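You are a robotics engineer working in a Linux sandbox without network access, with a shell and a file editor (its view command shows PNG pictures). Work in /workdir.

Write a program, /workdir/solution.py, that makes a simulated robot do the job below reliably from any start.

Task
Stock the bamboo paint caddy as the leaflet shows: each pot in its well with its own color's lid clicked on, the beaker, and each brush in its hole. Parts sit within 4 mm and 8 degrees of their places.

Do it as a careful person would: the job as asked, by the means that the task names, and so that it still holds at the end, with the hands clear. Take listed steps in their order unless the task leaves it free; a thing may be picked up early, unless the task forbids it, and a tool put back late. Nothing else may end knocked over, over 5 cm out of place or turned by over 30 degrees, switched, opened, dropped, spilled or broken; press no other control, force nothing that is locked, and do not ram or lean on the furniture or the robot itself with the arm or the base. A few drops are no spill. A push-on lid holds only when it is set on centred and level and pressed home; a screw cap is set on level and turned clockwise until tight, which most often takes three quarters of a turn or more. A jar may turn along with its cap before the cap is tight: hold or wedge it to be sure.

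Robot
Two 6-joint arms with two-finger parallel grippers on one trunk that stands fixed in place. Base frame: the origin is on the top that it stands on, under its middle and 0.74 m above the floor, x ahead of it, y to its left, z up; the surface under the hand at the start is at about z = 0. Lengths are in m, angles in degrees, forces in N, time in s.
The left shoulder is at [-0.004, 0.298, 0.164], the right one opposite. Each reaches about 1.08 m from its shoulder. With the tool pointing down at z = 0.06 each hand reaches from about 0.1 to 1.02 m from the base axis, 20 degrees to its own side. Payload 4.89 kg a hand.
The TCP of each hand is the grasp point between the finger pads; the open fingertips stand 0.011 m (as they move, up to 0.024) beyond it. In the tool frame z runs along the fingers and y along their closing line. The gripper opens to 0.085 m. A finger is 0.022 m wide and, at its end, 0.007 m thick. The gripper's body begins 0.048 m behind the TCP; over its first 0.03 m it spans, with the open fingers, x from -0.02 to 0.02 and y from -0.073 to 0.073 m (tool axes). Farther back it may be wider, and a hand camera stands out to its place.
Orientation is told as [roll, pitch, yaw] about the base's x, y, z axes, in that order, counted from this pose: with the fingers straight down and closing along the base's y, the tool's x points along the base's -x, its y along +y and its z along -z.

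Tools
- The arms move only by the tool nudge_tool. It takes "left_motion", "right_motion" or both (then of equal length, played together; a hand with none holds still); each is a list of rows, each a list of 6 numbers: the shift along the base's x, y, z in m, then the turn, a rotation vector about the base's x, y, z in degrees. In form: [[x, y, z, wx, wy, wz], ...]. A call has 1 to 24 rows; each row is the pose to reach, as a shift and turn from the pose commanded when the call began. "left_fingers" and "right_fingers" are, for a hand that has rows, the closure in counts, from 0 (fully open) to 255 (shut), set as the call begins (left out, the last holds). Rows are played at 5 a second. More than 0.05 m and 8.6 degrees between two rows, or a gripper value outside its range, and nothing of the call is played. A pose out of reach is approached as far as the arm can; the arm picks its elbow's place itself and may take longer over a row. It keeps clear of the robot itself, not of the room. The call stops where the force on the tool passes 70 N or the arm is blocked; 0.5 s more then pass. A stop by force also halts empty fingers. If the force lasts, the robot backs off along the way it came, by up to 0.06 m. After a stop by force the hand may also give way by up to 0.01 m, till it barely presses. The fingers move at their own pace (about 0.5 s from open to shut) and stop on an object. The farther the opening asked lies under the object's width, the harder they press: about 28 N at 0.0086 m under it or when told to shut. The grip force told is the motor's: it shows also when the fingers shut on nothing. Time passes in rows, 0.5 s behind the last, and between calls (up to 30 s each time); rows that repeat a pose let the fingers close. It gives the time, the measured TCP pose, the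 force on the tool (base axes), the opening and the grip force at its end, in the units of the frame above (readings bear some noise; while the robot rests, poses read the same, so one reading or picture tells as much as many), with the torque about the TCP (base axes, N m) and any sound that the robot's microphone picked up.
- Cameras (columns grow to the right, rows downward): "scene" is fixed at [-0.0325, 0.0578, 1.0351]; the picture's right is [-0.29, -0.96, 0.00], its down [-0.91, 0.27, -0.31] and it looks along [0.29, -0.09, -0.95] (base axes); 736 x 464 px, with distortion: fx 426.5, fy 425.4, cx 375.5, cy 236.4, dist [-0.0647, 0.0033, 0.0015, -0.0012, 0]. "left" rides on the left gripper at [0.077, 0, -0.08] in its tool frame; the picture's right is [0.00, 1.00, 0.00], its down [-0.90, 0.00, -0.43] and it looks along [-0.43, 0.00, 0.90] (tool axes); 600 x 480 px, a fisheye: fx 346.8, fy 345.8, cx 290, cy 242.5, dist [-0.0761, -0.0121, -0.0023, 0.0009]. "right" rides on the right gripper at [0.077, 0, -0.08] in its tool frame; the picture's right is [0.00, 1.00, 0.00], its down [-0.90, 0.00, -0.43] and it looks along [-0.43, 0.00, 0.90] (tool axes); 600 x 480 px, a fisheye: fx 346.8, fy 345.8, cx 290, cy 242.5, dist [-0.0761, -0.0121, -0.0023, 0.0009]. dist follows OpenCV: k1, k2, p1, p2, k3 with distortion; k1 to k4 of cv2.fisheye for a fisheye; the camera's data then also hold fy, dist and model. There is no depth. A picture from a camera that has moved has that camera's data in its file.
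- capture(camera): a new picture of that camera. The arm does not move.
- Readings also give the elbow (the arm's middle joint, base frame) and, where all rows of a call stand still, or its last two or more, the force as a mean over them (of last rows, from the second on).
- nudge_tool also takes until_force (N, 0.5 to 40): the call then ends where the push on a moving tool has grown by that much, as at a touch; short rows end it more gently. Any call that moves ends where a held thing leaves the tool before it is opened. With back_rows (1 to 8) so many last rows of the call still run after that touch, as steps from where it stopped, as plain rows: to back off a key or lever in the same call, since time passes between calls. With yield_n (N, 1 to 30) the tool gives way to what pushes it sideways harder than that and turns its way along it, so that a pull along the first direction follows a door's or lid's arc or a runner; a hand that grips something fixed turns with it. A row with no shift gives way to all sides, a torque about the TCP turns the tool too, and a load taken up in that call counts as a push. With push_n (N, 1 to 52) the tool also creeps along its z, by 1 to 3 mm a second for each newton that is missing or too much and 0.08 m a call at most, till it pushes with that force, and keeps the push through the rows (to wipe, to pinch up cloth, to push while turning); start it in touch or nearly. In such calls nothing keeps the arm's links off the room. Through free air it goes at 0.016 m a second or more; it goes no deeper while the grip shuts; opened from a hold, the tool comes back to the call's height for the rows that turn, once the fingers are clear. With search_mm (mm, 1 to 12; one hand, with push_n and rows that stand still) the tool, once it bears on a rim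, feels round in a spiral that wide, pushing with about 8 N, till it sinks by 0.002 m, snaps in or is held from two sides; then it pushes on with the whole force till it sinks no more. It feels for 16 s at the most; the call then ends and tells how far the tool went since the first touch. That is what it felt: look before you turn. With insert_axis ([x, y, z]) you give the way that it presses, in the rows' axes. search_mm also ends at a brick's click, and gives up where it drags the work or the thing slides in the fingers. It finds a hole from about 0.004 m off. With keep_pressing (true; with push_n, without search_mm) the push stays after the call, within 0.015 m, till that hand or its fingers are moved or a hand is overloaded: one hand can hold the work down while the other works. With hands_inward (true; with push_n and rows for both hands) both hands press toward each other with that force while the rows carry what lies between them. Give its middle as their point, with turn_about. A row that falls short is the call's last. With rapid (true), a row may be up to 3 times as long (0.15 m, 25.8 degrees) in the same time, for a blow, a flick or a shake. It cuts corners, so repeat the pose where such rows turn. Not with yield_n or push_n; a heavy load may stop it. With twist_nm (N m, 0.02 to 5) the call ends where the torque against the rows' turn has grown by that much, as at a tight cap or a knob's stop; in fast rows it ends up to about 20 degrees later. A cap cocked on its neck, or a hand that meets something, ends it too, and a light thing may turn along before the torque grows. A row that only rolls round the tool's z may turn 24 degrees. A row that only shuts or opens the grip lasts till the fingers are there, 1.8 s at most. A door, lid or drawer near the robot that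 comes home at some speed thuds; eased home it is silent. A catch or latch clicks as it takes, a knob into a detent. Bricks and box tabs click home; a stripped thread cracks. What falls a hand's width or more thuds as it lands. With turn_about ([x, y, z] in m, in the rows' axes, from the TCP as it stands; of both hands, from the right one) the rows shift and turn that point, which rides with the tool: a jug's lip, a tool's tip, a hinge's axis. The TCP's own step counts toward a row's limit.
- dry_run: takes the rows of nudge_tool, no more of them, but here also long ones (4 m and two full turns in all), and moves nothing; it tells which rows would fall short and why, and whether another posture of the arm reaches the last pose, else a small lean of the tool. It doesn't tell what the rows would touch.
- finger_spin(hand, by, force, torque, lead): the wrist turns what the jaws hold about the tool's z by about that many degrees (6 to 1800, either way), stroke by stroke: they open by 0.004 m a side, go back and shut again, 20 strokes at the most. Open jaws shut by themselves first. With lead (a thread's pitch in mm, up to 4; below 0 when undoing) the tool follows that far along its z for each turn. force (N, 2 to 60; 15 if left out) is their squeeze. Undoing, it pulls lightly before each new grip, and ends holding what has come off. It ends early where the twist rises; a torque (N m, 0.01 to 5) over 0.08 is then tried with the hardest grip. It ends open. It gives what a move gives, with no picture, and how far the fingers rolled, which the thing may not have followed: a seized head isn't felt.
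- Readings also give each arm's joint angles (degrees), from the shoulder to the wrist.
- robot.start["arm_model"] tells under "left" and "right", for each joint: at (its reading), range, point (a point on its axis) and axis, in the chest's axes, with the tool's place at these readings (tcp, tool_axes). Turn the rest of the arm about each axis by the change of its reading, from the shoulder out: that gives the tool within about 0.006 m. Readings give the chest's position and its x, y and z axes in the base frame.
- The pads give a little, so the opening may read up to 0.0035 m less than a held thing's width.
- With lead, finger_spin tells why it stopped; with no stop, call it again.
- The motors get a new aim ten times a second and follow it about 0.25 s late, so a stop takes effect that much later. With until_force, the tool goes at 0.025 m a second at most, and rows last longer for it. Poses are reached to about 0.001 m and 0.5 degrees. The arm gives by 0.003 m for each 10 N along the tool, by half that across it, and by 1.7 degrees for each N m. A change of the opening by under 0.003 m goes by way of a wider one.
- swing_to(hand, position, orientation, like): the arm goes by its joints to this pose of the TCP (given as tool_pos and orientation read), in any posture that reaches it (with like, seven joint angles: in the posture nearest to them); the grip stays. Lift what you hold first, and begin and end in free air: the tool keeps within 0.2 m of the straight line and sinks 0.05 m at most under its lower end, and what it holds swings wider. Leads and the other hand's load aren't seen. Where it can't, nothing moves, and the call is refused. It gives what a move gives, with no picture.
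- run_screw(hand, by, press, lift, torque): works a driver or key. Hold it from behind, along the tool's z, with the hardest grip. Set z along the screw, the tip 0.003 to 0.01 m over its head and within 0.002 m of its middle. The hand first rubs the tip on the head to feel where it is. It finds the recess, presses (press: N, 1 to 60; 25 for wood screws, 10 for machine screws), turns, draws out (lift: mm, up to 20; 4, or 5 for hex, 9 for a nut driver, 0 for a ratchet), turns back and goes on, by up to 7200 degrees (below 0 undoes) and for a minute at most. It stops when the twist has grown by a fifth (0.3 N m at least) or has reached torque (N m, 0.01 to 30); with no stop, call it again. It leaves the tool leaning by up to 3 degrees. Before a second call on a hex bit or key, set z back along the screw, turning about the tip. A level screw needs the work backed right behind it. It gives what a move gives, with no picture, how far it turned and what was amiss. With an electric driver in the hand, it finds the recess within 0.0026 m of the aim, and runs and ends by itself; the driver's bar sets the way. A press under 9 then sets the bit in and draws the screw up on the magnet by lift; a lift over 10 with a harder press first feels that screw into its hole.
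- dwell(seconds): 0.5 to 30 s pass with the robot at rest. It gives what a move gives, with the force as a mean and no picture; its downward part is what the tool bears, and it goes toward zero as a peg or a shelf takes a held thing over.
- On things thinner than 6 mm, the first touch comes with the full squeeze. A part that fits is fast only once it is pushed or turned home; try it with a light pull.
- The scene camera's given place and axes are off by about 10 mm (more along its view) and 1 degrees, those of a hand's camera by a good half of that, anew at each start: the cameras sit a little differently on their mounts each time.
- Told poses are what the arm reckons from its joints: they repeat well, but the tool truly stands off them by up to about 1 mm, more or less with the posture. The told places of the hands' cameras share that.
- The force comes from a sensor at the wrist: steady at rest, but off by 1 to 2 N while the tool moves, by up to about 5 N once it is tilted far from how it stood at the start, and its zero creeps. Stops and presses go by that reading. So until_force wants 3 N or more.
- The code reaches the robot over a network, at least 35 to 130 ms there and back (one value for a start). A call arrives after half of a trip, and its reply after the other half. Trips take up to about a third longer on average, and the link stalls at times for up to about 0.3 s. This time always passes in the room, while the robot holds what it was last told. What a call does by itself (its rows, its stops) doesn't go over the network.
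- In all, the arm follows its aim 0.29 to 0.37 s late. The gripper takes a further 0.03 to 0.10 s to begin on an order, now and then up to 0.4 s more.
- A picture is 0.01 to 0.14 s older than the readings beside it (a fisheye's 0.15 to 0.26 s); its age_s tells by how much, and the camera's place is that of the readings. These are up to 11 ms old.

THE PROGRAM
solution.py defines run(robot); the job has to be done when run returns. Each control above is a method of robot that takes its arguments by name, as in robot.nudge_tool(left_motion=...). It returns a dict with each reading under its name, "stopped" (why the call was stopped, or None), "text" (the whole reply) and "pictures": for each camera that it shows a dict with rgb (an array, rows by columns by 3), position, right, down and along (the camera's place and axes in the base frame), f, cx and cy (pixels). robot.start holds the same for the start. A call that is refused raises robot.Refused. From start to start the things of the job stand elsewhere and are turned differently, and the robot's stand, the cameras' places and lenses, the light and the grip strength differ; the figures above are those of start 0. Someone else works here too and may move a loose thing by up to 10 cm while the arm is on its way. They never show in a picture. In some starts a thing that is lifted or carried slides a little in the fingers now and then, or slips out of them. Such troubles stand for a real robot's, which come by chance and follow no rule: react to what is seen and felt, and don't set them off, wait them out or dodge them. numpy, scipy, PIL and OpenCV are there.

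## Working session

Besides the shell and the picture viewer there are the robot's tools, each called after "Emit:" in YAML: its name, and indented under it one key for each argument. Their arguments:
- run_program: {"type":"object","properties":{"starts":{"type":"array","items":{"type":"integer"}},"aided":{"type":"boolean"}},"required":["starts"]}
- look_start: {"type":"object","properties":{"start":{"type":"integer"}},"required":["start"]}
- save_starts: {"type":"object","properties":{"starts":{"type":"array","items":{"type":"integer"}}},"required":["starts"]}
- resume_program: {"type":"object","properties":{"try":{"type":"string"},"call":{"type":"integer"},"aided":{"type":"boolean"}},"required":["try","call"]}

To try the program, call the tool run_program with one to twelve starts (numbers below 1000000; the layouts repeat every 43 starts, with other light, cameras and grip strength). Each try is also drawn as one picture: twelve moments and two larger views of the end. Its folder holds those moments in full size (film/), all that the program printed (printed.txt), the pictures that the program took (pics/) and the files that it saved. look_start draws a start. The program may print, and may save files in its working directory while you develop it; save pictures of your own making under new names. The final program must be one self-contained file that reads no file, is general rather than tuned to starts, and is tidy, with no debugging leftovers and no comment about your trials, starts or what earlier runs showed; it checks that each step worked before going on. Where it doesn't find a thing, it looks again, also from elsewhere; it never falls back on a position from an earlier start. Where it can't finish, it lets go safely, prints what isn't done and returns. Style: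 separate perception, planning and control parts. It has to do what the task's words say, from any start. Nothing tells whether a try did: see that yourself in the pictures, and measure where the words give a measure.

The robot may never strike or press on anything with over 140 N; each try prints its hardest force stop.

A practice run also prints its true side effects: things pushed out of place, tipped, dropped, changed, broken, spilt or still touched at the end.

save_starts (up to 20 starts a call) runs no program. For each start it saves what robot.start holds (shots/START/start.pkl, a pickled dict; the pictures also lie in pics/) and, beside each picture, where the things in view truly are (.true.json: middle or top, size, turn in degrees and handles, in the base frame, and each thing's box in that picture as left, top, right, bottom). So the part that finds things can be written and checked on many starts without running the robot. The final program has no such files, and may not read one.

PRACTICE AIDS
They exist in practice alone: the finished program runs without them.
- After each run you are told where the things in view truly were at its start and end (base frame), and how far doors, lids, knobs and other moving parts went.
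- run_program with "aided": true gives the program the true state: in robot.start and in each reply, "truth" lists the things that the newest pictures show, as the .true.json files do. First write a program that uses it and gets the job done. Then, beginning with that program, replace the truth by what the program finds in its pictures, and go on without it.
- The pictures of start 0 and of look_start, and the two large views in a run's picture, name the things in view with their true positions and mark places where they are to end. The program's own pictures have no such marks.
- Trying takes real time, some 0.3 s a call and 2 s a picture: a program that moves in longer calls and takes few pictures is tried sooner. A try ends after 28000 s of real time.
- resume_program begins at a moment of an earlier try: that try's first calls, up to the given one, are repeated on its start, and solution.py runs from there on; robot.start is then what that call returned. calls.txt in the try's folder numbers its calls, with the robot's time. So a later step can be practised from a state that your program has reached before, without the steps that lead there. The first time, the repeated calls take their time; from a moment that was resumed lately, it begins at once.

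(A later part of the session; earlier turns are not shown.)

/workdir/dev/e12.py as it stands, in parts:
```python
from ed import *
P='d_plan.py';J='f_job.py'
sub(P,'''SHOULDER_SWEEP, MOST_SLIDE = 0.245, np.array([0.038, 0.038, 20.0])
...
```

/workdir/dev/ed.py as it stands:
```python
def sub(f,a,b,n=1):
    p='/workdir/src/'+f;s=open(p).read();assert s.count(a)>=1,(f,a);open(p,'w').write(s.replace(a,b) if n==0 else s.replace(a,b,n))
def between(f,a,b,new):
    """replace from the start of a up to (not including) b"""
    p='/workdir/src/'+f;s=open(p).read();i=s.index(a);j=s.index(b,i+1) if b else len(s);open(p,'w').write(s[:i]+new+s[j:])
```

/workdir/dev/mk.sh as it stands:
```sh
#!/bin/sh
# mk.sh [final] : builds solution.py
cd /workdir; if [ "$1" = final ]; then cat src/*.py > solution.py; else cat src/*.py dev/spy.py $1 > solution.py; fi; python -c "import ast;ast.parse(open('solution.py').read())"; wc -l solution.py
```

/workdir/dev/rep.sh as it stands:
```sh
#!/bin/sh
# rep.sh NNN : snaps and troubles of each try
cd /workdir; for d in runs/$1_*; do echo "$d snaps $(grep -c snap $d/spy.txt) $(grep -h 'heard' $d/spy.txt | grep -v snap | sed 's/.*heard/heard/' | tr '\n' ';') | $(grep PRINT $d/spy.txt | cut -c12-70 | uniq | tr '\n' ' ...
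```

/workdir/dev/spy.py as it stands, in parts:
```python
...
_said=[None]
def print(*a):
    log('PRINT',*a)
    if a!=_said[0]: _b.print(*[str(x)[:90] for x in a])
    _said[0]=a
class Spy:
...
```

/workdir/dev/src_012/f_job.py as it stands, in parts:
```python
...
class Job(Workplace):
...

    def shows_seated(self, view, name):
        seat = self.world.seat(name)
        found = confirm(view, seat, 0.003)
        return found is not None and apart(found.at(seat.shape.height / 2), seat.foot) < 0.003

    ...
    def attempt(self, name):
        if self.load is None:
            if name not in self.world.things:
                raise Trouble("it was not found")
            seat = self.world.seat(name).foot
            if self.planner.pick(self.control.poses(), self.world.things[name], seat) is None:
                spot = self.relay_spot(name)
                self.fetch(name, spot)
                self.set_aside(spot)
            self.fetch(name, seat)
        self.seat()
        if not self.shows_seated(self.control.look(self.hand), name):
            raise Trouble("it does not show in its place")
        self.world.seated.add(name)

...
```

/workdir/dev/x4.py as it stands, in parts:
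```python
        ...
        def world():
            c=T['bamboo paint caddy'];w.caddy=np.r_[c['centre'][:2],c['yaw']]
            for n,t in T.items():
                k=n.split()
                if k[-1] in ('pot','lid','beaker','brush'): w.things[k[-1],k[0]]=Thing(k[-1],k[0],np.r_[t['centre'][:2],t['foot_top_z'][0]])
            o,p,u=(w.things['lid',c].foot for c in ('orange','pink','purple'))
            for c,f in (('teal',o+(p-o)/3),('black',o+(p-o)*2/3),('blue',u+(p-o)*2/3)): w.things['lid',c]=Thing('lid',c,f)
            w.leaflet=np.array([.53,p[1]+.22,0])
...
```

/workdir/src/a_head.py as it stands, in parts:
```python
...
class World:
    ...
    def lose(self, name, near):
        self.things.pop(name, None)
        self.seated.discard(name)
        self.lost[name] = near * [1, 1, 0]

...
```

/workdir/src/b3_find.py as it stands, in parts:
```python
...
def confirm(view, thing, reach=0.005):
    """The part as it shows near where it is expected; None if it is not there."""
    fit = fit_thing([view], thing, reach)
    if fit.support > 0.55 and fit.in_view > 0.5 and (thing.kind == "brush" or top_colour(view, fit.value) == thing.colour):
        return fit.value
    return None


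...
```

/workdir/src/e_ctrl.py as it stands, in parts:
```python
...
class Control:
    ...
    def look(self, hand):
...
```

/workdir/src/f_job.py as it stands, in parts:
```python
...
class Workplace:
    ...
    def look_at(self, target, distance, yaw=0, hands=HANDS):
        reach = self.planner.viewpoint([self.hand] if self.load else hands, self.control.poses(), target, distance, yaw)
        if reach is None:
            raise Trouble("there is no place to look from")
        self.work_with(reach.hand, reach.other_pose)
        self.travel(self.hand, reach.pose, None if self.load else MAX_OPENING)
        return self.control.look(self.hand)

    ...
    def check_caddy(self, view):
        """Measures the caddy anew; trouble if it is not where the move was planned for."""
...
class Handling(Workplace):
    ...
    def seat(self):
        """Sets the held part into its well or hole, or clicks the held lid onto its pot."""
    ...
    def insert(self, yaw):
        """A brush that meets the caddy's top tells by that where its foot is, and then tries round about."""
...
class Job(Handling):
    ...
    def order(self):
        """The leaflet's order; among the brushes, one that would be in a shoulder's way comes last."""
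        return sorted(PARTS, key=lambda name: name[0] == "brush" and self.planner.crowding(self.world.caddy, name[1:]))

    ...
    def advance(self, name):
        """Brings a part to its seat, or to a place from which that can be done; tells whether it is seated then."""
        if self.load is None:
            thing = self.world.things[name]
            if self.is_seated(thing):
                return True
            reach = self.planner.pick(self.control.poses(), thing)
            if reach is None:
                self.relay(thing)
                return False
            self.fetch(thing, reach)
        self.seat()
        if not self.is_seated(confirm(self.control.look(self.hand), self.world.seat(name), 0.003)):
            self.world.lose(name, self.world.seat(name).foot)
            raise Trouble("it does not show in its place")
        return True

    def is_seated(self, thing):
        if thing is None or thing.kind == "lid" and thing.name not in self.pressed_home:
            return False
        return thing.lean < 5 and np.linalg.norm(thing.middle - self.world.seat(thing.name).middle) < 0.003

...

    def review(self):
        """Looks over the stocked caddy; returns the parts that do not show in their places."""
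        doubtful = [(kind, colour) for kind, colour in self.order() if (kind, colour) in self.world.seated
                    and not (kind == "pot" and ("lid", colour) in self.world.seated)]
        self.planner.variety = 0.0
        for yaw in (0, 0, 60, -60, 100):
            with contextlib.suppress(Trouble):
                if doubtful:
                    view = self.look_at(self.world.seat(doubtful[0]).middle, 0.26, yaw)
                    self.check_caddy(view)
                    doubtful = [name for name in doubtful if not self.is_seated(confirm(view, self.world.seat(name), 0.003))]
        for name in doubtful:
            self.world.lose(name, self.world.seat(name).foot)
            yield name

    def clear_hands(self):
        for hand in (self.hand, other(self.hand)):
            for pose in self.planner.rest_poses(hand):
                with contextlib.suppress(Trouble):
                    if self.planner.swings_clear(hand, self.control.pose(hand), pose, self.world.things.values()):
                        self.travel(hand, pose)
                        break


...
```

Emit:
run_program:
  starts: [134,135,141]
  aided: true

```text
start 134: the program crashed; ended at 177 s after 86 calls; force stops 0; side effects: none; picture: runs/025_start134/film.png
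truly, at the start (base frame, m): bamboo paint caddy middle [0.246, -0.203, 0.012], turned -165.0 degrees; yellow paint pot middle [0.504, -0.04, 0.018], turned -169.0 degrees; orange paint pot middle [0.403, 0.141, 0.018], turned 103.0 degrees; pink paint pot middle [0.31, 0.152, 0.018], turned 136.0 degrees; purple paint pot middle [0.263, -0.031, 0.018], turned -111.0 degrees; blue paint pot middle [0.378, -0.031, 0.018], turned -162.0 degrees; teal paint pot middle [0.369, 0.063, 0.018], turned -131.0 degrees; black paint pot middle [0.17, 0.004, 0.018], turned 38.0 degrees; white beaker middle [0.495, -0.25, 0.031], turned 174.0 degrees; red mop brush middle [0.503, -0.539, 0.081], turned -105.0 degrees; green filbert brush middle [0.445, -0.523, 0.076], turned -105.0 degrees; blue detail brush middle [0.561, -0.555, 0.071], turned -105.0 degrees; yellow pot lid middle [0.279, -0.447, 0.024], turned -91.0 degrees; orange pot lid middle [0.202, -0.368, 0.024], turned -91.0 degrees; pink pot lid middle [0.436, -0.372, 0.024], turned -91.0 degrees; purple pot lid middle [0.201, -0.446, 0.024], turned -91.0 degrees
truly, at the end (base frame, m): bamboo paint caddy middle [0.254, -0.162, 0.012], turned 178.0 degrees; yellow paint pot middle [0.504, -0.04, 0.018], turned -169.0 degrees; orange paint pot middle [0.403, 0.141, 0.018], turned 103.0 degrees; pink paint pot middle [0.31, 0.152, 0.018], turned 136.0 degrees; purple paint pot middle [0.263, -0.031, 0.018], turned -111.0 degrees; blue paint pot middle [0.378, -0.031, 0.018], turned -162.0 degrees; teal paint pot middle [0.369, 0.063, 0.018], turned -131.0 degrees; black paint pot middle [0.17, 0.004, 0.018], turned 38.0 degrees; white beaker middle [0.495, -0.25, 0.031], turned 174.0 degrees; red mop brush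 middle [0.503, -0.539, 0.081], turned -105.0 degrees; green filbert brush middle [0.445, -0.523, 0.076], turned -105.0 degrees; blue detail brush middle [0.561, -0.555, 0.071], turned -105.0 degrees; yellow pot lid middle [0.279, -0.447, 0.024], turned -91.0 degrees; orange pot lid middle [0.202, -0.368, 0.024], turned -91.0 degrees; pink pot lid middle [0.436, -0.372, 0.024], turned -91.0 degrees; purple pot lid middle [0.201, -0.446, 0.024], turned -91.0 degrees
[  7.7  40.2 -16.9] 0.02
Traceback (most recent call last):
  File "solution.py", line 2126, in run
    _run(Spy(robot))
    ~~~~^^^^^^^^^^^^
  File "solution.py", line 2070, in run
    print("Not done: " + ", ".join(missing) if missing else "The caddy is stocked.")
    ~~~~~^^^^^^^^^^^^^^^^^^^^^^^^^^^^^^^^^^^^^^^^^^^^^^^^^^^^^^^^^^^^^^^^^^^^^^^^^^^
  File "solution.py", line 2080, in print
    if a!=_said[0]: _b.print(*[str(x)[:90] for x in a])
       ^^^^^^^^^^^
ValueError: The truth value of an array with more than one element is ambiguous. Use a.any() or a.all()

start 135: the program crashed; ended at 135 s after 64 calls; force stops 0; side effects: none; picture: runs/025_start135/film.png
truly, at the start (base frame, m): bamboo paint caddy middle [0.183, -0.116, 0.012], turned -96.0 degrees; yellow paint pot middle [0.238, 0.206, 0.018], turned -71.0 degrees; orange paint pot middle [0.294, 0.093, 0.018], turned 49.0 degrees; pink paint pot middle [0.087, 0.11, 0.018], turned -14.0 degrees; purple paint pot middle [0.427, -0.145, 0.018], turned -26.0 degrees; blue paint pot middle [0.444, 0.044, 0.018], turned -165.0 degrees; teal paint pot middle [0.501, 0.223, 0.018], turned 3.0 degrees; black paint pot middle [0.479, 0.133, 0.018], turned 60.0 degrees; white beaker middle [0.342, -0.182, 0.031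], turned -32.0 degrees; red mop brush middle [0.271, -0.498, 0.081], turned -86.0 degrees; green filbert brush middle [0.211, -0.502, 0.076], turned -86.0 degrees; blue detail brush middle [0.331, -0.494, 0.071], turned -86.0 degrees; yellow pot lid middle [0.277, -0.418, 0.024], turned -92.0 degrees; orange pot lid middle [0.201, -0.338, 0.024], turned -92.0 degrees; pink pot lid middle [0.435, -0.345, 0.024], turned -92.0 degrees; purple pot lid middle [0.199, -0.416, 0.024], turned -92.0 degrees
truly, at the end (base frame, m): bamboo paint caddy middle [0.201, -0.094, 0.012], turned -89.0 degrees; yellow paint pot middle [0.238, 0.206, 0.018], turned -71.0 degrees; orange paint pot middle [0.294, 0.093, 0.018], turned 49.0 degrees; pink paint pot middle [0.087, 0.11, 0.018], turned -14.0 degrees; purple paint pot middle [0.427, -0.145, 0.018], turned -26.0 degrees; blue paint pot middle [0.444, 0.044, 0.018], turned -165.0 degrees; teal paint pot middle [0.501, 0.223, 0.018], turned 3.0 degrees; black paint pot middle [0.479, 0.133, 0.018], turned 60.0 degrees; white beaker middle [0.342, -0.182, 0.031], turned -32.0 degrees; red mop brush middle [0.271, -0.498, 0.081], turned -86.0 degrees; green filbert brush middle [0.211, -0.502, 0.076], turned -86.0 degrees; blue detail brush middle [0.331, -0.494, 0.071], turned -86.0 degrees; yellow pot lid middle [0.277, -0.418, 0.024], turned -92.0 degrees; orange pot lid middle [0.201, -0.338, 0.024], turned -92.0 degrees; pink pot lid middle [0.435, -0.345, 0.024], turned -92.0 degrees; purple pot lid middle [0.199, -0.416, 0.024], turned -92.0 degrees
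[18.9 21.8  7.2] 0.034
Traceback (most recent call last):
  File "solution.py", line 2126, in run
    _run(Spy(robot))
    ~~~~^^^^^^^^^^^^
  File "solution.py", line 2070, in run
    print("Not done: " + ", ".join(missing) if missing else "The caddy is stocked.")
    ~~~~~^^^^^^^^^^^^^^^^^^^^^^^^^^^^^^^^^^^^^^^^^^^^^^^^^^^^^^^^^^^^^^^^^^^^^^^^^^^
  File "solution.py", line 2080, in print
    if a!=_said[0]: _b.print(*[str(x)[:90] for x in a])
       ^^^^^^^^^^^
ValueError: The truth value of an array with more than one element is ambiguous. Use a.any() or a.all()

start 141: the program crashed; ended at 181 s after 89 calls; force stops 0; side effects: none; picture: runs/025_start141/film.png
truly, at the start (base frame, m): bamboo paint caddy middle [0.202, -0.186, 0.012], turned -170.0 degrees; yellow paint pot middle [0.114, 0.082, 0.018], turned -127.0 degrees; orange paint pot middle [0.289, -0.008, 0.018], turned -1.0 degrees; pink paint pot middle [0.293, 0.202, 0.018], turned -18.0 degrees; purple paint pot middle [0.427, -0.09, 0.018], turned -133.0 degrees; blue paint pot middle [0.328, 0.101, 0.018], turned -133.0 degrees; teal paint pot middle [0.231, 0.067, 0.018], turned -119.0 degrees; black paint pot middle [0.113, -0.021, 0.018], turned 92.0 degrees; white beaker middle [0.61, 0.065, 0.031], turned 45.0 degrees; red mop brush middle [0.339, -0.546, 0.081], turned -86.0 degrees; green filbert brush middle [0.279, -0.55, 0.076], turned -86.0 degrees; blue detail brush middle [0.399, -0.542, 0.071], turned -86.0 degrees; yellow pot lid middle [0.289, -0.463, 0.024], turned -93.0 degrees; orange pot lid middle [0.216, -0.38, 0.024], turned -93.0 degrees; pink pot lid middle [0.45, -0.394, 0.024], turned -93.0 degrees; purple pot lid middle [0.211, -0.458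, 0.024], turned -93.0 degrees
truly, at the end (base frame, m): bamboo paint caddy middle [0.213, -0.151, 0.012], turned 176.0 degrees; yellow paint pot middle [0.114, 0.082, 0.018], turned -127.0 degrees; orange paint pot middle [0.289, -0.008, 0.018], turned -1.0 degrees; pink paint pot middle [0.293, 0.202, 0.018], turned -18.0 degrees; purple paint pot middle [0.427, -0.09, 0.018], turned -133.0 degrees; blue paint pot middle [0.328, 0.101, 0.018], turned -133.0 degrees; teal paint pot middle [0.231, 0.067, 0.018], turned -119.0 degrees; black paint pot middle [0.113, -0.021, 0.018], turned 92.0 degrees; white beaker middle [0.61, 0.065, 0.031], turned 45.0 degrees; red mop brush middle [0.339, -0.546, 0.081], turned -86.0 degrees; green filbert brush middle [0.279, -0.55, 0.076], turned -86.0 degrees; blue detail brush middle [0.399, -0.542, 0.071], turned -86.0 degrees; yellow pot lid middle [0.289, -0.463, 0.024], turned -93.0 degrees; orange pot lid middle [0.216, -0.38, 0.024], turned -93.0 degrees; pink pot lid middle [0.45, -0.394, 0.024], turned -93.0 degrees; purple pot lid middle [0.211, -0.458, 0.024], turned -93.0 degrees
[ 11.1  34.8 -14.8] 0.011
Traceback (most recent call last):
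  File "solution.py", line 2126, in run
    _run(Spy(robot))
    ~~~~^^^^^^^^^^^^
  File "solution.py", line 2070, in run
    print("Not done: " + ", ".join(missing) if missing else "The caddy is stocked.")
    ~~~~~^^^^^^^^^^^^^^^^^^^^^^^^^^^^^^^^^^^^^^^^^^^^^^^^^^^^^^^^^^^^^^^^^^^^^^^^^^^
  File "solution.py", line 2080, in print
    if a!=_said[0]: _b.print(*[str(x)[:90] for x in a])
       ^^^^^^^^^^^
ValueError: The truth value of an array with more than one element is ambiguous. Use a.any() or a.all()
```

```bash
cd /workdir; for s in 134 135 141; do echo == $s; grep -A3 "# caddy" runs/025_start$s/spy.txt | cut -c1-150; done
```

```text
== 134
   # caddy [ 245.5 -203.   194.6]
76 161.4 r 16 [0.1991, -0.176, 0.0287] [0.2, -0.3, 104.8] F [0.2, -0.6, 0.4] w 0.0772 0.0
77 166.1 r 20 [0.2203, -0.1223, 0.0334] [0.0, -0.1, 75.9] F [-1.4, -2.7, 1.4] w 0.0775 0.0
78 167.0 r 1 [0.2182, -0.1273, 0.0371] [-0.1, -0.2, 78.3] F [-0.5, 1.2, 1.2] w 0.0772 0.1
== 135
   # caddy [ 183.  -115.5  264. ]
54 118.2 r 15 [0.1412, -0.15, 0.0301] [0.1, 0.2, -5.7] F [0.8, -0.4, 0.1] w 0.0771 0.0
55 123.0 r 20 [0.1605, -0.1214, 0.0337] [0.1, 0.2, 17.1] F [-2.5, -4.3, 2.4] w 0.0784 2.2
56 123.9 r 1 [0.1603, -0.1233, 0.0372] [-0.1, -0.3, 15.5] F [0.5, -1.4, 2.2] w 0.0776 0.4
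== 141
   # caddy [ 201.6 -186.2  190.3]
79 164.0 r 16 [0.157, -0.1551, 0.0293] [0.1, 0.1, 100.3] F [0.4, 0.3, 1.2] w 0.0772 0.1
80 169.4 r 20 [0.1891, -0.1129, 0.0343] [-0.3, 0.2, 72.0] F [-2.5, -2.4, 3.5] w 0.078 2.8
81 170.4 r 1 [0.1879, -0.1156, 0.0372] [-0.1, -0.2, 73.4] F [0.2, -1.2, 3.1] w 0.0776 1.5 stopped in row 1 (right hand): the held thing left the tool;
```

```bash
cd /workdir; python - <<'E'
import sys; sys.path.insert(0,'dev')
from ed import *
s=open('dev/spy.py').read().replace("if a!=_said[0]:","if str(a)!=_said[0]:").replace("_said[0]=a","_said[0]=str(a)");open('dev/spy.py','w').write(s)
between('f_job.py','    def review','    def clear_hands','''    def review(self):
        """Looks over the stocked caddy; yields the parts that do not show in their places."""
        doubtful = [(kind, colour) for kind, colour in self.order() if (kind, colour) in self.world.seated
                    and not (kind == "pot" and ("lid", colour) in self.world.seated)]
        self.planner.variety, view = 0.0, None
        for yaw in (0, 0, 60, -60, 100):
            with contextlib.suppress(Trouble):
                if doubtful:
                    view = self.look_at(self.world.seat(doubtful[0]).middle, 0.26, yaw)
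                    self.check_caddy(view)
                    doubtful = [name for name in doubtful if not self.shows_seated(view, name)]
        for name in doubtful if view else ():
            self.world.lose(name, self.world.seat(name).foot)
            yield name

''')
sub('f_job.py','''        if not self.is_seated(confirm(self.control.look(self.hand), self.world.seat(name), 0.003)):
''','''        if not self.shows_seated(self.control.look(self.hand), name):
''')
sub('f_job.py','''    def is_seated(self, thing):''','''    def shows_seated(self, view, name):
        return self.is_seated(confirm(view, self.world.seat(name), 0.003))

    def is_seated(self, thing):''')
E
sh dev/mk.sh; rm -rf runs/02[0-5]_start*/pics
```

```text
2133 solution.py
```

Emit:
run_program:
  starts: [107,108,109,110,111,112,113,114,115,116,117,177]

```text
start 107: the program ran to its end; ended at 637 s after 409 calls; force stops 0; side effects: none; picture: runs/026_start107/film.png
truly, at the start (base frame, m): bamboo paint caddy middle [0.45, -0.078, 0.012], turned 84.0 degrees; yellow paint pot middle [0.397, 0.14, 0.018], turned -13.0 degrees; orange paint pot middle [0.486, 0.134, 0.018], turned -136.0 degrees; pink paint pot middle [0.577, 0.235, 0.018], turned -2.0 degrees; purple paint pot middle [0.481, 0.28, 0.018], turned -24.0 degrees; blue paint pot middle [0.393, 0.225, 0.018], turned 162.0 degrees; teal paint pot middle [0.205, 0.094, 0.018], turned 1.0 degrees; black paint pot middle [0.305, 0.042, 0.018], turned 156.0 degrees; white beaker middle [0.286, 0.217, 0.031], turned -79.0 degrees; red mop brush middle [0.367, -0.443, 0.081], turned -92.0 degrees; green filbert brush middle [0.307, -0.441, 0.076], turned -92.0 degrees; blue detail brush middle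 [0.427, -0.445, 0.071], turned -92.0 degrees; yellow pot lid middle [0.343, -0.371, 0.024], turned -91.0 degrees; orange pot lid middle [0.266, -0.292, 0.024], turned -91.0 degrees; pink pot lid middle [0.5, -0.295, 0.024], turned -91.0 degrees; purple pot lid middle [0.265, -0.37, 0.024], turned -91.0 degrees
truly, at the end (base frame, m): bamboo paint caddy middle [0.45, -0.078, 0.012], turned 84.0 degrees; yellow paint pot middle [0.476, -0.205, 0.026], turned -44.0 degrees; orange paint pot middle [0.482, -0.14, 0.026], turned -150.0 degrees; pink paint pot middle [0.489, -0.076, 0.026], turned -31.0 degrees; purple paint pot middle [0.495, -0.01, 0.026], turned -44.0 degrees; blue paint pot middle [0.404, -0.198, 0.026], turned 132.0 degrees; teal paint pot middle [0.41, -0.133, 0.026], turned -40.0 degrees; black paint pot middle [0.417, -0.068, 0.026], turned 148.0 degrees; white beaker middle [0.424, -0.001, 0.039], turned -119.0 degrees; red mop brush middle [0.418, 0.06, 0.083], turned -42.0 degrees; green filbert brush middle [0.464, 0.056, 0.078], turned -62.0 degrees; blue detail brush middle [0.51, 0.051, 0.073], turned -32.0 degrees; yellow pot lid middle [0.476, -0.205, 0.043], turned -51.0 degrees; orange pot lid middle [0.482, -0.14, 0.043], turned -92.0 degrees; pink pot lid middle [0.489, -0.076, 0.043], turned -100.0 degrees; purple pot lid middle [0.495, -0.01, 0.043], turned -110.0 degrees
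black pot: it moved while the hand came down
black pot: it needs another approach
The caddy is stocked.

start 108: the program ran to its end; ended at 744 s after 457 calls; force stops 0; side effects: none; picture: runs/026_start108/film.png
truly, at the start (base frame, m): bamboo paint caddy middle [0.344, -0.118, 0.012], turned 170.0 degrees; yellow paint pot middle [0.618, 0.253, 0.018], turned 70.0 degrees; orange paint pot middle [0.229, 0.185, 0.018], turned 177.0 degrees; pink paint pot middle [0.348, 0.308, 0.018], turned -68.0 degrees; purple paint pot middle [0.488, 0.123, 0.018], turned -90.0 degrees; blue paint pot middle [0.175, 0.1, 0.018], turned 8.0 degrees; teal paint pot middle [0.169, 0.29, 0.018], turned 62.0 degrees; black paint pot middle [0.415, 0.083, 0.018], turned -154.0 degrees; white beaker middle [0.485, 0.29, 0.031], turned -5.0 degrees; red mop brush middle [0.301, -0.454, 0.081], turned -97.0 degrees; blue detail brush middle [0.361, -0.461, 0.071], turned -97.0 degrees; yellow pot lid middle [0.282, -0.351, 0.024], turned -98.0 degrees; orange pot lid middle [0.216, -0.262, 0.024], turned -98.0 degrees; pink pot lid middle [0.447, -0.295, 0.024], turned -98.0 degrees; purple pot lid middle [0.205, -0.34, 0.024], turned -98.0 degrees; blue pot lid middle [0.359, -0.361, 0.024], turned -98.0 degrees
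truly, at the end (base frame, m): bamboo paint caddy middle [0.344, -0.118, 0.012], turned 170.0 degrees; yellow paint pot middle [0.474, -0.102, 0.026], turned 111.0 degrees; orange paint pot middle [0.41, -0.091, 0.026], turned 147.0 degrees; pink paint pot middle [0.346, -0.08, 0.026], turned -98.0 degrees; purple paint pot middle [0.282, -0.068, 0.026], turned -80.0 degrees; blue paint pot middle [0.462, -0.173, 0.026], turned -31.0 degrees; teal paint pot middle [0.397, -0.161, 0.026], turned -27.0 degrees; black paint pot middle [0.334, -0.15, 0.026], turned -174.0 degrees; white beaker middle [0.266, -0.139, 0.039], turned -54.0 degrees; red mop brush middle [0.205, -0.14, 0.083], turned 33.0 degrees; green filbert brush middle [0.213, -0.095, 0.078], turned -117.0 degrees; blue detail brush middle [0.22, -0.049, 0.073], turned -16.0 degrees; yellow pot lid middle [0.474, -0.102, 0.043], turned -87.0 degrees; orange pot lid middle [0.41, -0.091, 0.043], turned -78.0 degrees; pink pot lid middle [0.346, -0.08, 0.043], turned -98.0 degrees; purple pot lid middle [0.282, -0.068, 0.043], turned -42.0 degrees
yellow pot: it moved while the hand came down
yellow pot: it is not where it was
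The caddy is stocked.

start 109: the program ran to its end; ended at 698 s after 427 calls; force stops 0; side effects: none; picture: runs/026_start109/film.png
truly, at the start (base frame, m): bamboo paint caddy middle [0.455, -0.073, 0.012], turned -94.0 degrees; yellow paint pot middle [0.384, 0.151, 0.018], turned -91.0 degrees; orange paint pot middle [0.231, -0.022, 0.018], turned -61.0 degrees; pink paint pot middle [0.219, 0.053, 0.018], turned -74.0 degrees; purple paint pot middle [0.567, 0.32, 0.018], turned 154.0 degrees; blue paint pot middle [0.197, 0.126, 0.018], turned 142.0 degrees; teal paint pot middle [0.263, 0.267, 0.018], turned 131.0 degrees; black paint pot middle [0.655, 0.23, 0.018], turned -134.0 degrees; white beaker middle [0.477, 0.195, 0.031], turned 78.0 degrees; red mop brush middle [0.394, -0.451, 0.081], turned -87.0 degrees; green filbert brush middle [0.334, -0.453, 0.076], turned -87.0 degrees; blue detail brush middle [0.454, -0.448, 0.071], turned -87.0 degrees; yellow pot lid middle [0.27, -0.361, 0.024], turned -94.0 degrees; orange pot lid middle [0.197, -0.278, 0.024], turned -94.0 degrees; pink pot lid middle [0.431, -0.293, 0.024], turned -94.0 degrees; purple pot lid middle [0.192, -0.356, 0.024], turned -94.0 degrees
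truly, at the end (base frame, m): bamboo paint caddy middle [0.455, -0.073, 0.012], turned -94.0 degrees; yellow paint pot middle [0.425, 0.053, 0.026], turned -102.0 degrees; orange paint pot middle [0.353, -0.127, 0.019], turned 79.0 degrees; pink paint pot middle [0.417, -0.077, 0.026], turned -64.0 degrees; purple paint pot middle [0.411, -0.141, 0.026], turned 109.0 degrees; blue paint pot middle [0.498, 0.047, 0.026], turned 152.0 degrees; teal paint pot middle [0.494, -0.018, 0.026], turned 111.0 degrees; white beaker middle [0.484, -0.149, 0.039], turned 37.0 degrees; red mop brush middle [0.491, -0.21, 0.083], turned -37.0 degrees; green filbert brush middle [0.446, -0.207, 0.078], turned -57.0 degrees; blue detail brush middle [0.399, -0.203, 0.073], turned -57.0 degrees; yellow pot lid middle [0.425, 0.053, 0.043], turned -54.0 degrees; orange pot lid middle [0.197, -0.278, 0.024], turned -94.0 degrees; pink pot lid middle [0.417, -0.077, 0.043], turned -94.0 degrees; purple pot lid middle [0.411, -0.141, 0.043], turned -34.0 degrees; blue pot lid middle [0.498, 0.047, 0.043], turned -84.0 degrees
orange pot: stopped in row 9 (left hand): the held thing left the tool; the commanded pose
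orange pot: neither hand can bring it to its place
Not done: orange pot, orange lid

start 110: the program ran to its end; ended at 631 s after 409 calls; force stops 0; side effects: none; picture: runs/026_start110/film.png
truly, at the start (base frame, m): bamboo paint caddy middle [0.271, -0.079, 0.012], turned 2.0 degrees; yellow paint pot middle [0.349, 0.313, 0.018], turned 63.0 degrees; orange paint pot middle [0.269, 0.308, 0.018], turned 141.0 degrees; pink paint pot middle [0.296, 0.142, 0.018], turned 41.0 degrees; purple paint pot middle [0.091, 0.056, 0.018], turned 112.0 degrees; blue paint pot middle [0.195, 0.166, 0.018], turned -77.0 degrees; teal paint pot middle [0.118, 0.236, 0.018], turned -33.0 degrees; black paint pot middle [0.38, 0.058, 0.018], turned 69.0 degrees; white beaker middle [0.607, 0.175, 0.031], turned 18.0 degrees; red mop brush middle [0.262, -0.382, 0.081], turned -89.0 degrees; green filbert brush middle [0.202, -0.383, 0.076], turned -89.0 degrees; blue detail brush middle [0.322, -0.381, 0.071], turned -89.0 degrees; yellow pot lid middle [0.256, -0.312, 0.024], turned -91.0 degrees; orange pot lid middle [0.18, -0.232, 0.024], turned -91.0 degrees; pink pot lid middle [0.414, -0.238, 0.024], turned -91.0 degrees; purple pot lid middle [0.178, -0.31, 0.024], turned -91.0 degrees
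truly, at the end (base frame, m): bamboo paint caddy middle [0.271, -0.079, 0.012], turned 2.0 degrees; yellow paint pot middle [0.149, -0.122, 0.026], turned 53.0 degrees; orange paint pot middle [0.213, -0.12, 0.026], turned 121.0 degrees; pink paint pot middle [0.278, -0.118, 0.026], turned 20.0 degrees; purple paint pot middle [0.343, -0.115, 0.026], turned 62.0 degrees; blue paint pot middle [0.146, -0.05, 0.026], turned -97.0 degrees; teal paint pot middle [0.21, -0.047, 0.026], turned -92.0 degrees; black paint pot middle [0.276, -0.045, 0.026], turned 69.0 degrees; white beaker middle [0.343, -0.043, 0.039], turned 17.0 degrees; red mop brush middle [0.403, -0.029, 0.083], turned -79.0 degrees; green filbert brush middle [0.405, -0.074, 0.078], turned 52.0 degrees; blue detail brush middle [0.407, -0.12, 0.073], turned -99.0 degrees; yellow pot lid middle [0.149, -0.122, 0.043], turned -11.0 degrees; orange pot lid middle [0.213, -0.12, 0.043], turned -61.0 degrees; pink pot lid middle [0.278, -0.118, 0.043], turned -82.0 degrees; purple pot lid middle [0.343, -0.115, 0.043], turned -32.0 degrees
yellow pot: the caddy was not where it had been
The caddy is stocked.

start 111: the program ran to its end; ended at 643 s after 421 calls; force stops 0; side effects: none; picture: runs/026_start111/film.png
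truly, at the start (base frame, m): bamboo paint caddy middle [0.309, -0.052, 0.012], turned -88.0 degrees; yellow paint pot middle [0.138, 0.25, 0.018], turned -174.0 degrees; orange paint pot middle [0.492, 0.266, 0.018], turned 155.0 degrees; pink paint pot middle [0.102, 0.012, 0.018], turned 72.0 degrees; purple paint pot middle [0.31, 0.245, 0.018], turned -107.0 degrees; blue paint pot middle [0.181, 0.057, 0.018], turned 19.0 degrees; teal paint pot middle [0.453, 0.063, 0.018], turned -58.0 degrees; black paint pot middle [0.303, 0.174, 0.018], turned -166.0 degrees; white beaker middle [0.444, 0.145, 0.031], turned -159.0 degrees; red mop brush middle [0.455, -0.452, 0.081], turned -85.0 degrees; green filbert brush middle [0.395, -0.457, 0.076], turned -85.0 degrees; blue detail brush middle [0.515, -0.447, 0.071], turned -85.0 degrees; yellow pot lid middle [0.286, -0.341, 0.024], turned -90.0 degrees; orange pot lid middle [0.208, -0.262, 0.024], turned -90.0 degrees; pink pot lid middle [0.442, -0.264, 0.024], turned -90.0 degrees; purple pot lid middle [0.208, -0.34, 0.024], turned -90.0 degrees
truly, at the end (base frame, m): bamboo paint caddy middle [0.309, -0.052, 0.012], turned -88.0 degrees; yellow paint pot middle [0.268, 0.072, 0.026], turned 126.0 degrees; orange paint pot middle [0.27, 0.005, 0.026], turned 155.0 degrees; pink paint pot middle [0.272, -0.059, 0.026], turned 102.0 degrees; purple paint pot middle [0.274, -0.125, 0.026], turned -178.0 degrees; blue paint pot middle [0.34, 0.074, 0.026], turned 30.0 degrees; teal paint pot middle [0.342, 0.009, 0.026], turned -78.0 degrees; white beaker middle [0.345, -0.125, 0.039], turned 171.0 degrees; red mop brush middle [0.36, -0.184, 0.083], turned -46.0 degrees; green filbert brush middle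 [0.314, -0.185, 0.078], turned -56.0 degrees; blue detail brush middle [0.268, -0.187, 0.073], turned -45.0 degrees; yellow pot lid middle [0.268, 0.072, 0.043], turned -81.0 degrees; orange pot lid middle [0.27, 0.005, 0.043], turned -70.0 degrees; pink pot lid middle [0.272, -0.059, 0.043], turned -90.0 degrees; purple pot lid middle [0.274, -0.125, 0.043], turned -30.0 degrees; blue pot lid middle [0.34, 0.074, 0.043], turned -30.0 degrees
purple pot: it moved while the hand came down
purple pot: it needs another approach
The caddy is stocked.

start 112: the program ran to its end; ended at 667 s after 416 calls; force stops 0; side effects: none; picture: runs/026_start112/film.png
truly, at the start (base frame, m): bamboo paint caddy middle [0.339, -0.073, 0.012], turned -76.0 degrees; yellow paint pot middle [0.218, 0.152, 0.018], turned 14.0 degrees; orange paint pot middle [0.327, 0.169, 0.018], turned -42.0 degrees; pink paint pot middle [0.603, 0.269, 0.018], turned -57.0 degrees; purple paint pot middle [0.168, -0.088, 0.018], turned -75.0 degrees; blue paint pot middle [0.182, 0.053, 0.018], turned 161.0 degrees; teal paint pot middle [0.223, 0.239, 0.018], turned 149.0 degrees; black paint pot middle [0.359, 0.276, 0.018], turned -12.0 degrees; white beaker middle [0.464, 0.155, 0.031], turned 116.0 degrees; red mop brush middle [0.42, -0.453, 0.081], turned -91.0 degrees; green filbert brush middle [0.36, -0.452, 0.076], turned -91.0 degrees; blue detail brush middle [0.48, -0.454, 0.071], turned -91.0 degrees; yellow pot lid middle [0.35, -0.372, 0.024], turned -92.0 degrees; orange pot lid middle [0.275, -0.291, 0.024], turned -92.0 degrees; pink pot lid middle [0.509, -0.301, 0.024], turned -92.0 degrees; purple pot lid middle [0.272, -0.369, 0.024],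 turned -92.0 degrees
truly, at the end (base frame, m): bamboo paint caddy middle [0.339, -0.073, 0.012], turned -76.0 degrees; yellow paint pot middle [0.272, 0.037, 0.026], turned 4.0 degrees; orange paint pot middle [0.289, -0.025, 0.026], turned -53.0 degrees; pink paint pot middle [0.303, -0.089, 0.026], turned -58.0 degrees; purple paint pot middle [0.318, -0.152, 0.026], turned -95.0 degrees; blue paint pot middle [0.342, 0.056, 0.026], turned 171.0 degrees; teal paint pot middle [0.358, -0.007, 0.026], turned 68.0 degrees; white beaker middle [0.39, -0.136, 0.039], turned 95.0 degrees; red mop brush middle [0.417, -0.192, 0.083], turned -30.0 degrees; green filbert brush middle [0.371, -0.203, 0.078], turned -61.0 degrees; blue detail brush middle [0.327, -0.214, 0.073], turned -61.0 degrees; yellow pot lid middle [0.272, 0.037, 0.043], turned -82.0 degrees; orange pot lid middle [0.289, -0.025, 0.043], turned -73.0 degrees; pink pot lid middle [0.303, -0.089, 0.043], turned -103.0 degrees; purple pot lid middle [0.318, -0.152, 0.043], turned -92.0 degrees; blue pot lid middle [0.342, 0.056, 0.043], turned 27.0 degrees
The caddy is stocked.

start 113: the program ran to its end; ended at 644 s after 397 calls; force stops 0; side effects: none; picture: runs/026_start113/film.png
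truly, at the start (base frame, m): bamboo paint caddy middle [0.202, -0.14, 0.012], turned 2.0 degrees; yellow paint pot middle [0.344, 0.089, 0.018], turned 95.0 degrees; orange paint pot middle [0.498, 0.136, 0.018], turned -74.0 degrees; pink paint pot middle [0.417, 0.179, 0.018], turned 120.0 degrees; purple paint pot middle [0.489, -0.051, 0.018], turned -49.0 degrees; blue paint pot middle [0.348, 0.308, 0.018], turned -83.0 degrees; teal paint pot middle [0.32, 0.015, 0.018], turned 92.0 degrees; black paint pot middle [0.417, 0.061, 0.018], turned -163.0 degrees; white beaker middle [0.288, 0.185, 0.031], turned -81.0 degrees; red mop brush middle [0.322, -0.432, 0.081], turned -105.0 degrees; green filbert brush middle [0.264, -0.416, 0.076], turned -105.0 degrees; blue detail brush middle [0.38, -0.447, 0.071], turned -105.0 degrees; yellow pot lid middle [0.342, -0.346, 0.024], turned -90.0 degrees; orange pot lid middle [0.263, -0.268, 0.024], turned -90.0 degrees; pink pot lid middle [0.497, -0.267, 0.024], turned -90.0 degrees; purple pot lid middle [0.264, -0.346, 0.024], turned -90.0 degrees
truly, at the end (base frame, m): bamboo paint caddy middle [0.202, -0.14, 0.012], turned 2.0 degrees; yellow paint pot middle [0.079, -0.181, 0.026], turned 115.0 degrees; orange paint pot middle [0.144, -0.181, 0.026], turned -74.0 degrees; pink paint pot middle [0.209, -0.179, 0.026], turned 100.0 degrees; purple paint pot middle [0.275, -0.177, 0.026], turned -58.0 degrees; black paint pot middle [0.207, -0.106, 0.026], turned -153.0 degrees; white beaker middle [0.274, -0.104, 0.039], turned -71.0 degrees; red mop brush middle [0.334, -0.09, 0.083], turned 25.0 degrees; green filbert brush middle [0.335, -0.136, 0.078], turned -56.0 degrees; blue detail brush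 middle [0.337, -0.182, 0.073], turned -65.0 degrees; yellow pot lid middle [0.079, -0.181, 0.043], turned -70.0 degrees; orange pot lid middle [0.144, -0.181, 0.043], turned -70.0 degrees; pink pot lid middle [0.209, -0.179, 0.043], turned -80.0 degrees; purple pot lid middle [0.275, -0.177, 0.043], turned -89.0 degrees; blue pot lid middle [0.077, -0.11, 0.043], turned -39.0 degrees; teal pot lid middle [0.142, -0.107, 0.043], turned -89.0 degrees
The caddy is stocked.

start 114: the program ran to its end; ended at 876 s after 543 calls; force stops 0; side effects: none; picture: runs/026_start114/film.png
truly, at the start (base frame, m): bamboo paint caddy middle [0.407, -0.077, 0.012], turned -92.0 degrees; yellow paint pot middle [0.426, 0.274, 0.018], turned -79.0 degrees; orange paint pot middle [0.165, -0.147, 0.018], turned -153.0 degrees; pink paint pot middle [0.306, 0.136, 0.018], turned 100.0 degrees; purple paint pot middle [0.252, 0.235, 0.018], turned -61.0 degrees; blue paint pot middle [0.616, 0.254, 0.018], turned 83.0 degrees; teal paint pot middle [0.179, 0.024, 0.018], turned -21.0 degrees; white beaker middle [0.398, 0.15, 0.031], turned 174.0 degrees; red mop brush middle [0.44, -0.452, 0.081], turned -96.0 degrees; green filbert brush middle [0.38, -0.445, 0.076], turned -96.0 degrees; blue detail brush middle [0.5, -0.458, 0.071], turned -96.0 degrees; yellow pot lid middle [0.284, -0.374, 0.024], turned -91.0 degrees; orange pot lid middle [0.207, -0.295, 0.024], turned -91.0 degrees; pink pot lid middle [0.441, -0.3, 0.024], turned -91.0 degrees; purple pot lid middle [0.206, -0.373, 0.024], turned -91.0 degrees; blue pot lid middle [0.361, -0.376, 0.024], turned -91.0 degrees
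truly, at the end (base frame, m): bamboo paint caddy middle [0.407, -0.077, 0.012], turned -92.0 degrees; yellow paint pot middle [0.373, 0.049, 0.026], turned -89.0 degrees; orange paint pot middle [0.372, -0.017, 0.026], turned -154.0 degrees; pink paint pot middle [0.368, -0.082, 0.026], turned 59.0 degrees; purple paint pot middle [0.366, -0.146, 0.026], turned -95.0 degrees; blue paint pot middle [0.446, 0.046, 0.026], turned 73.0 degrees; teal paint pot middle [0.444, -0.019, 0.026], turned -15.0 degrees; black paint pot middle [0.441, -0.084, 0.026], turned 127.0 degrees; white beaker middle [0.438, -0.152, 0.039], turned 144.0 degrees; red mop brush middle [0.449, -0.212, 0.083], turned -71.0 degrees; green filbert brush middle [0.402, -0.21, 0.078], turned -47.0 degrees; blue detail brush middle [0.356, -0.209, 0.073], turned -56.0 degrees; yellow pot lid middle [0.373, 0.049, 0.043], turned -83.0 degrees; orange pot lid middle [0.372, -0.017, 0.043], turned -71.0 degrees; pink pot lid middle [0.368, -0.082, 0.043], turned -91.0 degrees; purple pot lid middle [0.366, -0.146, 0.043], turned -21.0 degrees
black pot: stopped in row 11 (right hand): the held thing left the tool; the commanded pos
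black pot: stopped in row 9 (left hand): the held thing left the tool; the commanded pose 
pink pot: it moved while the hand came down
pink pot: it needs another approach
red brush: it does not show in its place
The caddy is stocked.

start 115: the program ran to its end; ended at 662 s after 433 calls; force stops 0; side effects: none; picture: runs/026_start115/film.png
truly, at the start (base frame, m): bamboo paint caddy middle [0.35, -0.279, 0.012], turned 17.0 degrees; yellow paint pot middle [0.465, 0.004, 0.018], turned 118.0 degrees; orange paint pot middle [0.488, -0.116, 0.018], turned 52.0 degrees; pink paint pot middle [0.283, 0.1, 0.018], turned 10.0 degrees; purple paint pot middle [0.288, -0.103, 0.018], turned -80.0 degrees; blue paint pot middle [0.265, 0.026, 0.018], turned -5.0 degrees; teal paint pot middle [0.437, 0.1, 0.018], turned 29.0 degrees; black paint pot middle [0.063, -0.134, 0.018], turned -82.0 degrees; white beaker middle [0.383, -0.055, 0.031], turned 149.0 degrees; red mop brush middle [0.357, -0.658, 0.081], turned -91.0 degrees; green filbert brush middle [0.297, -0.658, 0.076], turned -91.0 degrees; blue detail brush middle [0.417, -0.659, 0.071], turned -91.0 degrees; yellow pot lid middle [0.34, -0.553, 0.024], turned -96.0 degrees; orange pot lid middle [0.27, -0.467, 0.024], turned -96.0 degrees; pink pot lid middle [0.503, -0.491, 0.024], turned -96.0 degrees; purple pot lid middle [0.262, -0.545, 0.024], turned -96.0 degrees
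truly, at the end (base frame, m): bamboo paint caddy middle [0.35, -0.279, 0.012], turned 17.0 degrees; yellow paint pot middle [0.243, -0.354, 0.026], turned 67.0 degrees; orange paint pot middle [0.305, -0.333, 0.026], turned 72.0 degrees; pink paint pot middle [0.367, -0.314, 0.026], turned -1.0 degrees; purple paint pot middle [0.428, -0.294, 0.026], turned -90.0 degrees; blue paint pot middle [0.222, -0.284, 0.026], turned -65.0 degrees; teal paint pot middle [0.283, -0.264, 0.026], turned -21.0 degrees; black paint pot middle [0.345, -0.245, 0.026], turned -131.0 degrees; white beaker middle [0.41, -0.224, 0.039], turned 179.0 degrees; red mop brush middle [0.464, -0.196, 0.083], turned -82.0 degrees; green filbert brush middle [0.478, -0.239, 0.078], turned -111.0 degrees; blue detail brush middle [0.492, -0.282, 0.073], turned -61.0 degrees; yellow pot lid middle [0.243, -0.354, 0.043], turned -3.0 degrees; orange pot lid middle [0.305, -0.333, 0.043], turned -96.0 degrees; pink pot lid middle [0.367, -0.314, 0.043], turned -86.0 degrees; purple pot lid middle [0.428, -0.294, 0.043], turned -34.0 degrees
teal pot: it moved while the hand came down
teal pot: it needs another approach
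The caddy is stocked.

start 116: the program ran to its end; ended at 633 s after 419 calls; force stops 0; side effects: none; picture: runs/026_start116/film.png
truly, at the start (base frame, m): bamboo paint caddy middle [0.254, -0.12, 0.012], turned 168.0 degrees; yellow paint pot middle [0.479, 0.063, 0.018], turned 40.0 degrees; orange paint pot middle [0.268, 0.11, 0.018], turned 40.0 degrees; pink paint pot middle [0.528, 0.274, 0.018], turned 101.0 degrees; purple paint pot middle [0.354, 0.16, 0.018], turned 165.0 degrees; blue paint pot middle [0.483, -0.019, 0.018], turned 27.0 degrees; teal paint pot middle [0.196, 0.03, 0.018], turned 168.0 degrees; black paint pot middle [0.378, 0.064, 0.018], turned 160.0 degrees; white beaker middle [0.248, 0.201, 0.031], turned 54.0 degrees; red mop brush middle [0.458, -0.458, 0.081], turned -86.0 degrees; green filbert brush middle [0.398, -0.463, 0.076], turned -86.0 degrees; blue detail brush middle [0.518, -0.454, 0.071], turned -86.0 degrees; yellow pot lid middle [0.311, -0.363, 0.024], turned -95.0 degrees; orange pot lid middle [0.24, -0.278, 0.024], turned -95.0 degrees; pink pot lid middle [0.473, -0.299, 0.024], turned -95.0 degrees; purple pot lid middle [0.233, -0.356, 0.024], turned -95.0 degrees
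truly, at the end (base frame, m): bamboo paint caddy middle [0.254, -0.12, 0.012], turned 168.0 degrees; yellow paint pot middle [0.384, -0.109, 0.026], turned 30.0 degrees; orange paint pot middle [0.32, -0.096, 0.026], turned 11.0 degrees; pink paint pot middle [0.257, -0.082, 0.026], turned 90.0 degrees; purple paint pot middle [0.193, -0.067, 0.026], turned 165.0 degrees; blue paint pot middle [0.369, -0.179, 0.026], turned 17.0 degrees; teal paint pot middle [0.305, -0.166, 0.026], turned 128.0 degrees; black paint pot middle [0.242, -0.152, 0.026], turned 150.0 degrees; white beaker middle [0.174, -0.138, 0.039], turned 24.0 degrees; red mop brush middle [0.114, -0.136, 0.083], turned 4.0 degrees; green filbert brush middle [0.124, -0.092, 0.078], turned -6.0 degrees; blue detail brush middle [0.133, -0.047, 0.073], turned -56.0 degrees; yellow pot lid middle [0.384, -0.109, 0.043], turned -85.0 degrees; orange pot lid middle [0.32, -0.096, 0.043], turned -85.0 degrees; pink pot lid middle [0.257, -0.082, 0.043], turned -95.0 degrees; purple pot lid middle [0.193, -0.067, 0.043], turned -95.0 degrees
The caddy is stocked.

start 117: the program ran to its end; ended at 709 s after 445 calls; force stops 0; side effects: none; picture: runs/026_start117/film.png
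truly, at the start (base frame, m): bamboo paint caddy middle [0.366, -0.07, 0.012], turned -35.0 degrees; yellow paint pot middle [0.138, 0.224, 0.018], turned 144.0 degrees; orange paint pot middle [0.428, 0.298, 0.018], turned -176.0 degrees; pink paint pot middle [0.151, 0.078, 0.018], turned 148.0 degrees; purple paint pot middle [0.489, 0.193, 0.018], turned 35.0 degrees; blue paint pot middle [0.247, 0.151, 0.018], turned -179.0 degrees; teal paint pot middle [0.338, 0.27, 0.018], turned -110.0 degrees; black paint pot middle [0.332, 0.179, 0.018], turned 175.0 degrees; white beaker middle [0.544, 0.289, 0.031], turned -93.0 degrees; red mop brush middle [0.441, -0.451, 0.081], turned -94.0 degrees; green filbert brush middle [0.381, -0.447, 0.076], turned -94.0 degrees; blue detail brush middle [0.501, -0.456, 0.071], turned -94.0 degrees; yellow pot lid middle [0.319, -0.372, 0.024], turned -87.0 degrees; orange pot lid middle [0.236, -0.299, 0.024], turned -87.0 degrees; pink pot lid middle [0.47, -0.285, 0.024], turned -87.0 degrees; purple pot lid middle [0.241, -0.377, 0.024], turned -87.0 degrees
truly, at the end (base frame, m): bamboo paint caddy middle [0.366, -0.07, 0.012], turned -35.0 degrees; yellow paint pot middle [0.243, -0.032, 0.026], turned 30.0 degrees; orange paint pot middle [0.295, -0.067, 0.026], turned 164.0 degrees; pink paint pot middle [0.349, -0.105, 0.026], turned 107.0 degrees; purple paint pot middle [0.403, -0.142, 0.026], turned 14.0 degrees; blue paint pot middle [0.284, 0.029, 0.026], turned 171.0 degrees; teal paint pot middle [0.337, -0.008, 0.026], turned -139.0 degrees; black paint pot middle [0.391, -0.046, 0.026], turned 160.0 degrees; white beaker middle [0.446, -0.085, 0.039], turned -175.0 degrees; red mop brush middle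 [0.503, -0.109, 0.083], turned -44.0 degrees; green filbert brush middle [0.476, -0.146, 0.078], turned -34.0 degrees; blue detail brush middle [0.45, -0.184, 0.073], turned -54.0 degrees; yellow pot lid middle [0.243, -0.032, 0.043], turned -97.0 degrees; orange pot lid middle [0.295, -0.067, 0.043], turned -97.0 degrees; pink pot lid middle [0.349, -0.105, 0.043], turned -106.0 degrees; purple pot lid middle [0.403, -0.142, 0.043], turned -77.0 degrees
yellow pot: stopped in row 6 (right hand): the held thing left the tool; the commanded pos
The caddy is stocked.

start 177: the program ran to its end; ended at 705 s after 465 calls; force stops 0; side effects: none; picture: runs/026_start177/film.png
truly, at the start (base frame, m): bamboo paint caddy middle [0.246, -0.203, 0.012], turned -165.0 degrees; yellow paint pot middle [0.504, -0.04, 0.018], turned -169.0 degrees; orange paint pot middle [0.403, 0.141, 0.018], turned 103.0 degrees; pink paint pot middle [0.31, 0.152, 0.018], turned 136.0 degrees; purple paint pot middle [0.263, -0.031, 0.018], turned -111.0 degrees; blue paint pot middle [0.378, -0.031, 0.018], turned -162.0 degrees; teal paint pot middle [0.369, 0.063, 0.018], turned -131.0 degrees; black paint pot middle [0.17, 0.004, 0.018], turned 38.0 degrees; white beaker middle [0.495, -0.25, 0.031], turned 174.0 degrees; red mop brush middle [0.503, -0.539, 0.081], turned -105.0 degrees; green filbert brush middle [0.445, -0.523, 0.076], turned -105.0 degrees; blue detail brush middle [0.561, -0.555, 0.071], turned -105.0 degrees; yellow pot lid middle [0.279, -0.447, 0.024], turned -91.0 degrees; orange pot lid middle [0.202, -0.368, 0.024], turned -91.0 degrees; pink pot lid middle [0.436, -0.372, 0.024], turned -91.0 degrees; purple pot lid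 middle [0.201, -0.446, 0.024], turned -91.0 degrees
truly, at the end (base frame, m): bamboo paint caddy middle [0.333, -0.183, 0.012], turned -165.0 degrees; yellow paint pot middle [0.443, -0.116, 0.026], turned -178.0 degrees; orange paint pot middle [0.38, -0.131, 0.026], turned 72.0 degrees; pink paint pot middle [0.317, -0.149, 0.026], turned 116.0 degrees; purple paint pot middle [0.254, -0.165, 0.026], turned -121.0 degrees; blue paint pot middle [0.462, -0.185, 0.026], turned 147.0 degrees; teal paint pot middle [0.398, -0.202, 0.026], turned -161.0 degrees; black paint pot middle [0.337, -0.218, 0.026], turned -9.0 degrees; white beaker middle [0.269, -0.235, 0.039], turned -156.0 degrees; red mop brush middle [0.215, -0.262, 0.083], turned -126.0 degrees; green filbert brush middle [0.204, -0.217, 0.078], turned 15.0 degrees; blue detail brush middle [0.192, -0.173, 0.073], turned -31.0 degrees; yellow pot lid middle [0.443, -0.116, 0.043], turned -43.0 degrees; orange pot lid middle [0.38, -0.131, 0.043], turned 29.0 degrees; pink pot lid middle [0.317, -0.149, 0.043], turned -61.0 degrees; purple pot lid middle [0.254, -0.165, 0.043], turned 19.0 degrees
caddy: the fingers met something on their way down
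caddy: the caddy was not where it had been
green brush: it does not show in its place
The caddy is stocked.
```

```bash
cd /workdir; sh dev/rep.sh 026 | cut -c1-200
```

```text
runs/026_start107 snaps 7  | black pot: it moved while the hand came down;black pot: it needs another approach;The caddy is stocked.;
runs/026_start108 snaps 7  | yellow pot: it moved while the hand came down;yellow pot: it is not where it was;The caddy is stocked.;
runs/026_start109 snaps 6  | orange pot: stopped in row 9 (left hand): the held thing le;orange pot: neither hand can bring it to its place;Not done: orange pot, orange lid;
runs/026_start110 snaps 7  | yellow pot: the caddy was not where it had been;The caddy is stocked.;
runs/026_start111 snaps 7  | purple pot: it moved while the hand came down;purple pot: it needs another approach;The caddy is stocked.;
runs/026_start112 snaps 7  | The caddy is stocked.;
runs/026_start113 snaps 7  | The caddy is stocked.;
runs/026_start114 snaps 7  | black pot: stopped in row 11 (right hand): the held thing l;black pot: stopped in row 9 (left hand): the held thing lef;pink pot: it moved while the hand came down;pink po
runs/026_start115 snaps 7  | teal pot: it moved while the hand came down;teal pot: it needs another approach;The caddy is stocked.;
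runs/026_start116 snaps 7  | The caddy is stocked.;
runs/026_start117 snaps 7  | yellow pot: stopped in row 6 (right hand): the held thing l;The caddy is stocked.;
runs/026_start177 snaps 7  | caddy: the fingers met something on their way down;caddy: the caddy was not where it had been;green brush: it does not show in its place;The caddy is stocked.;
```

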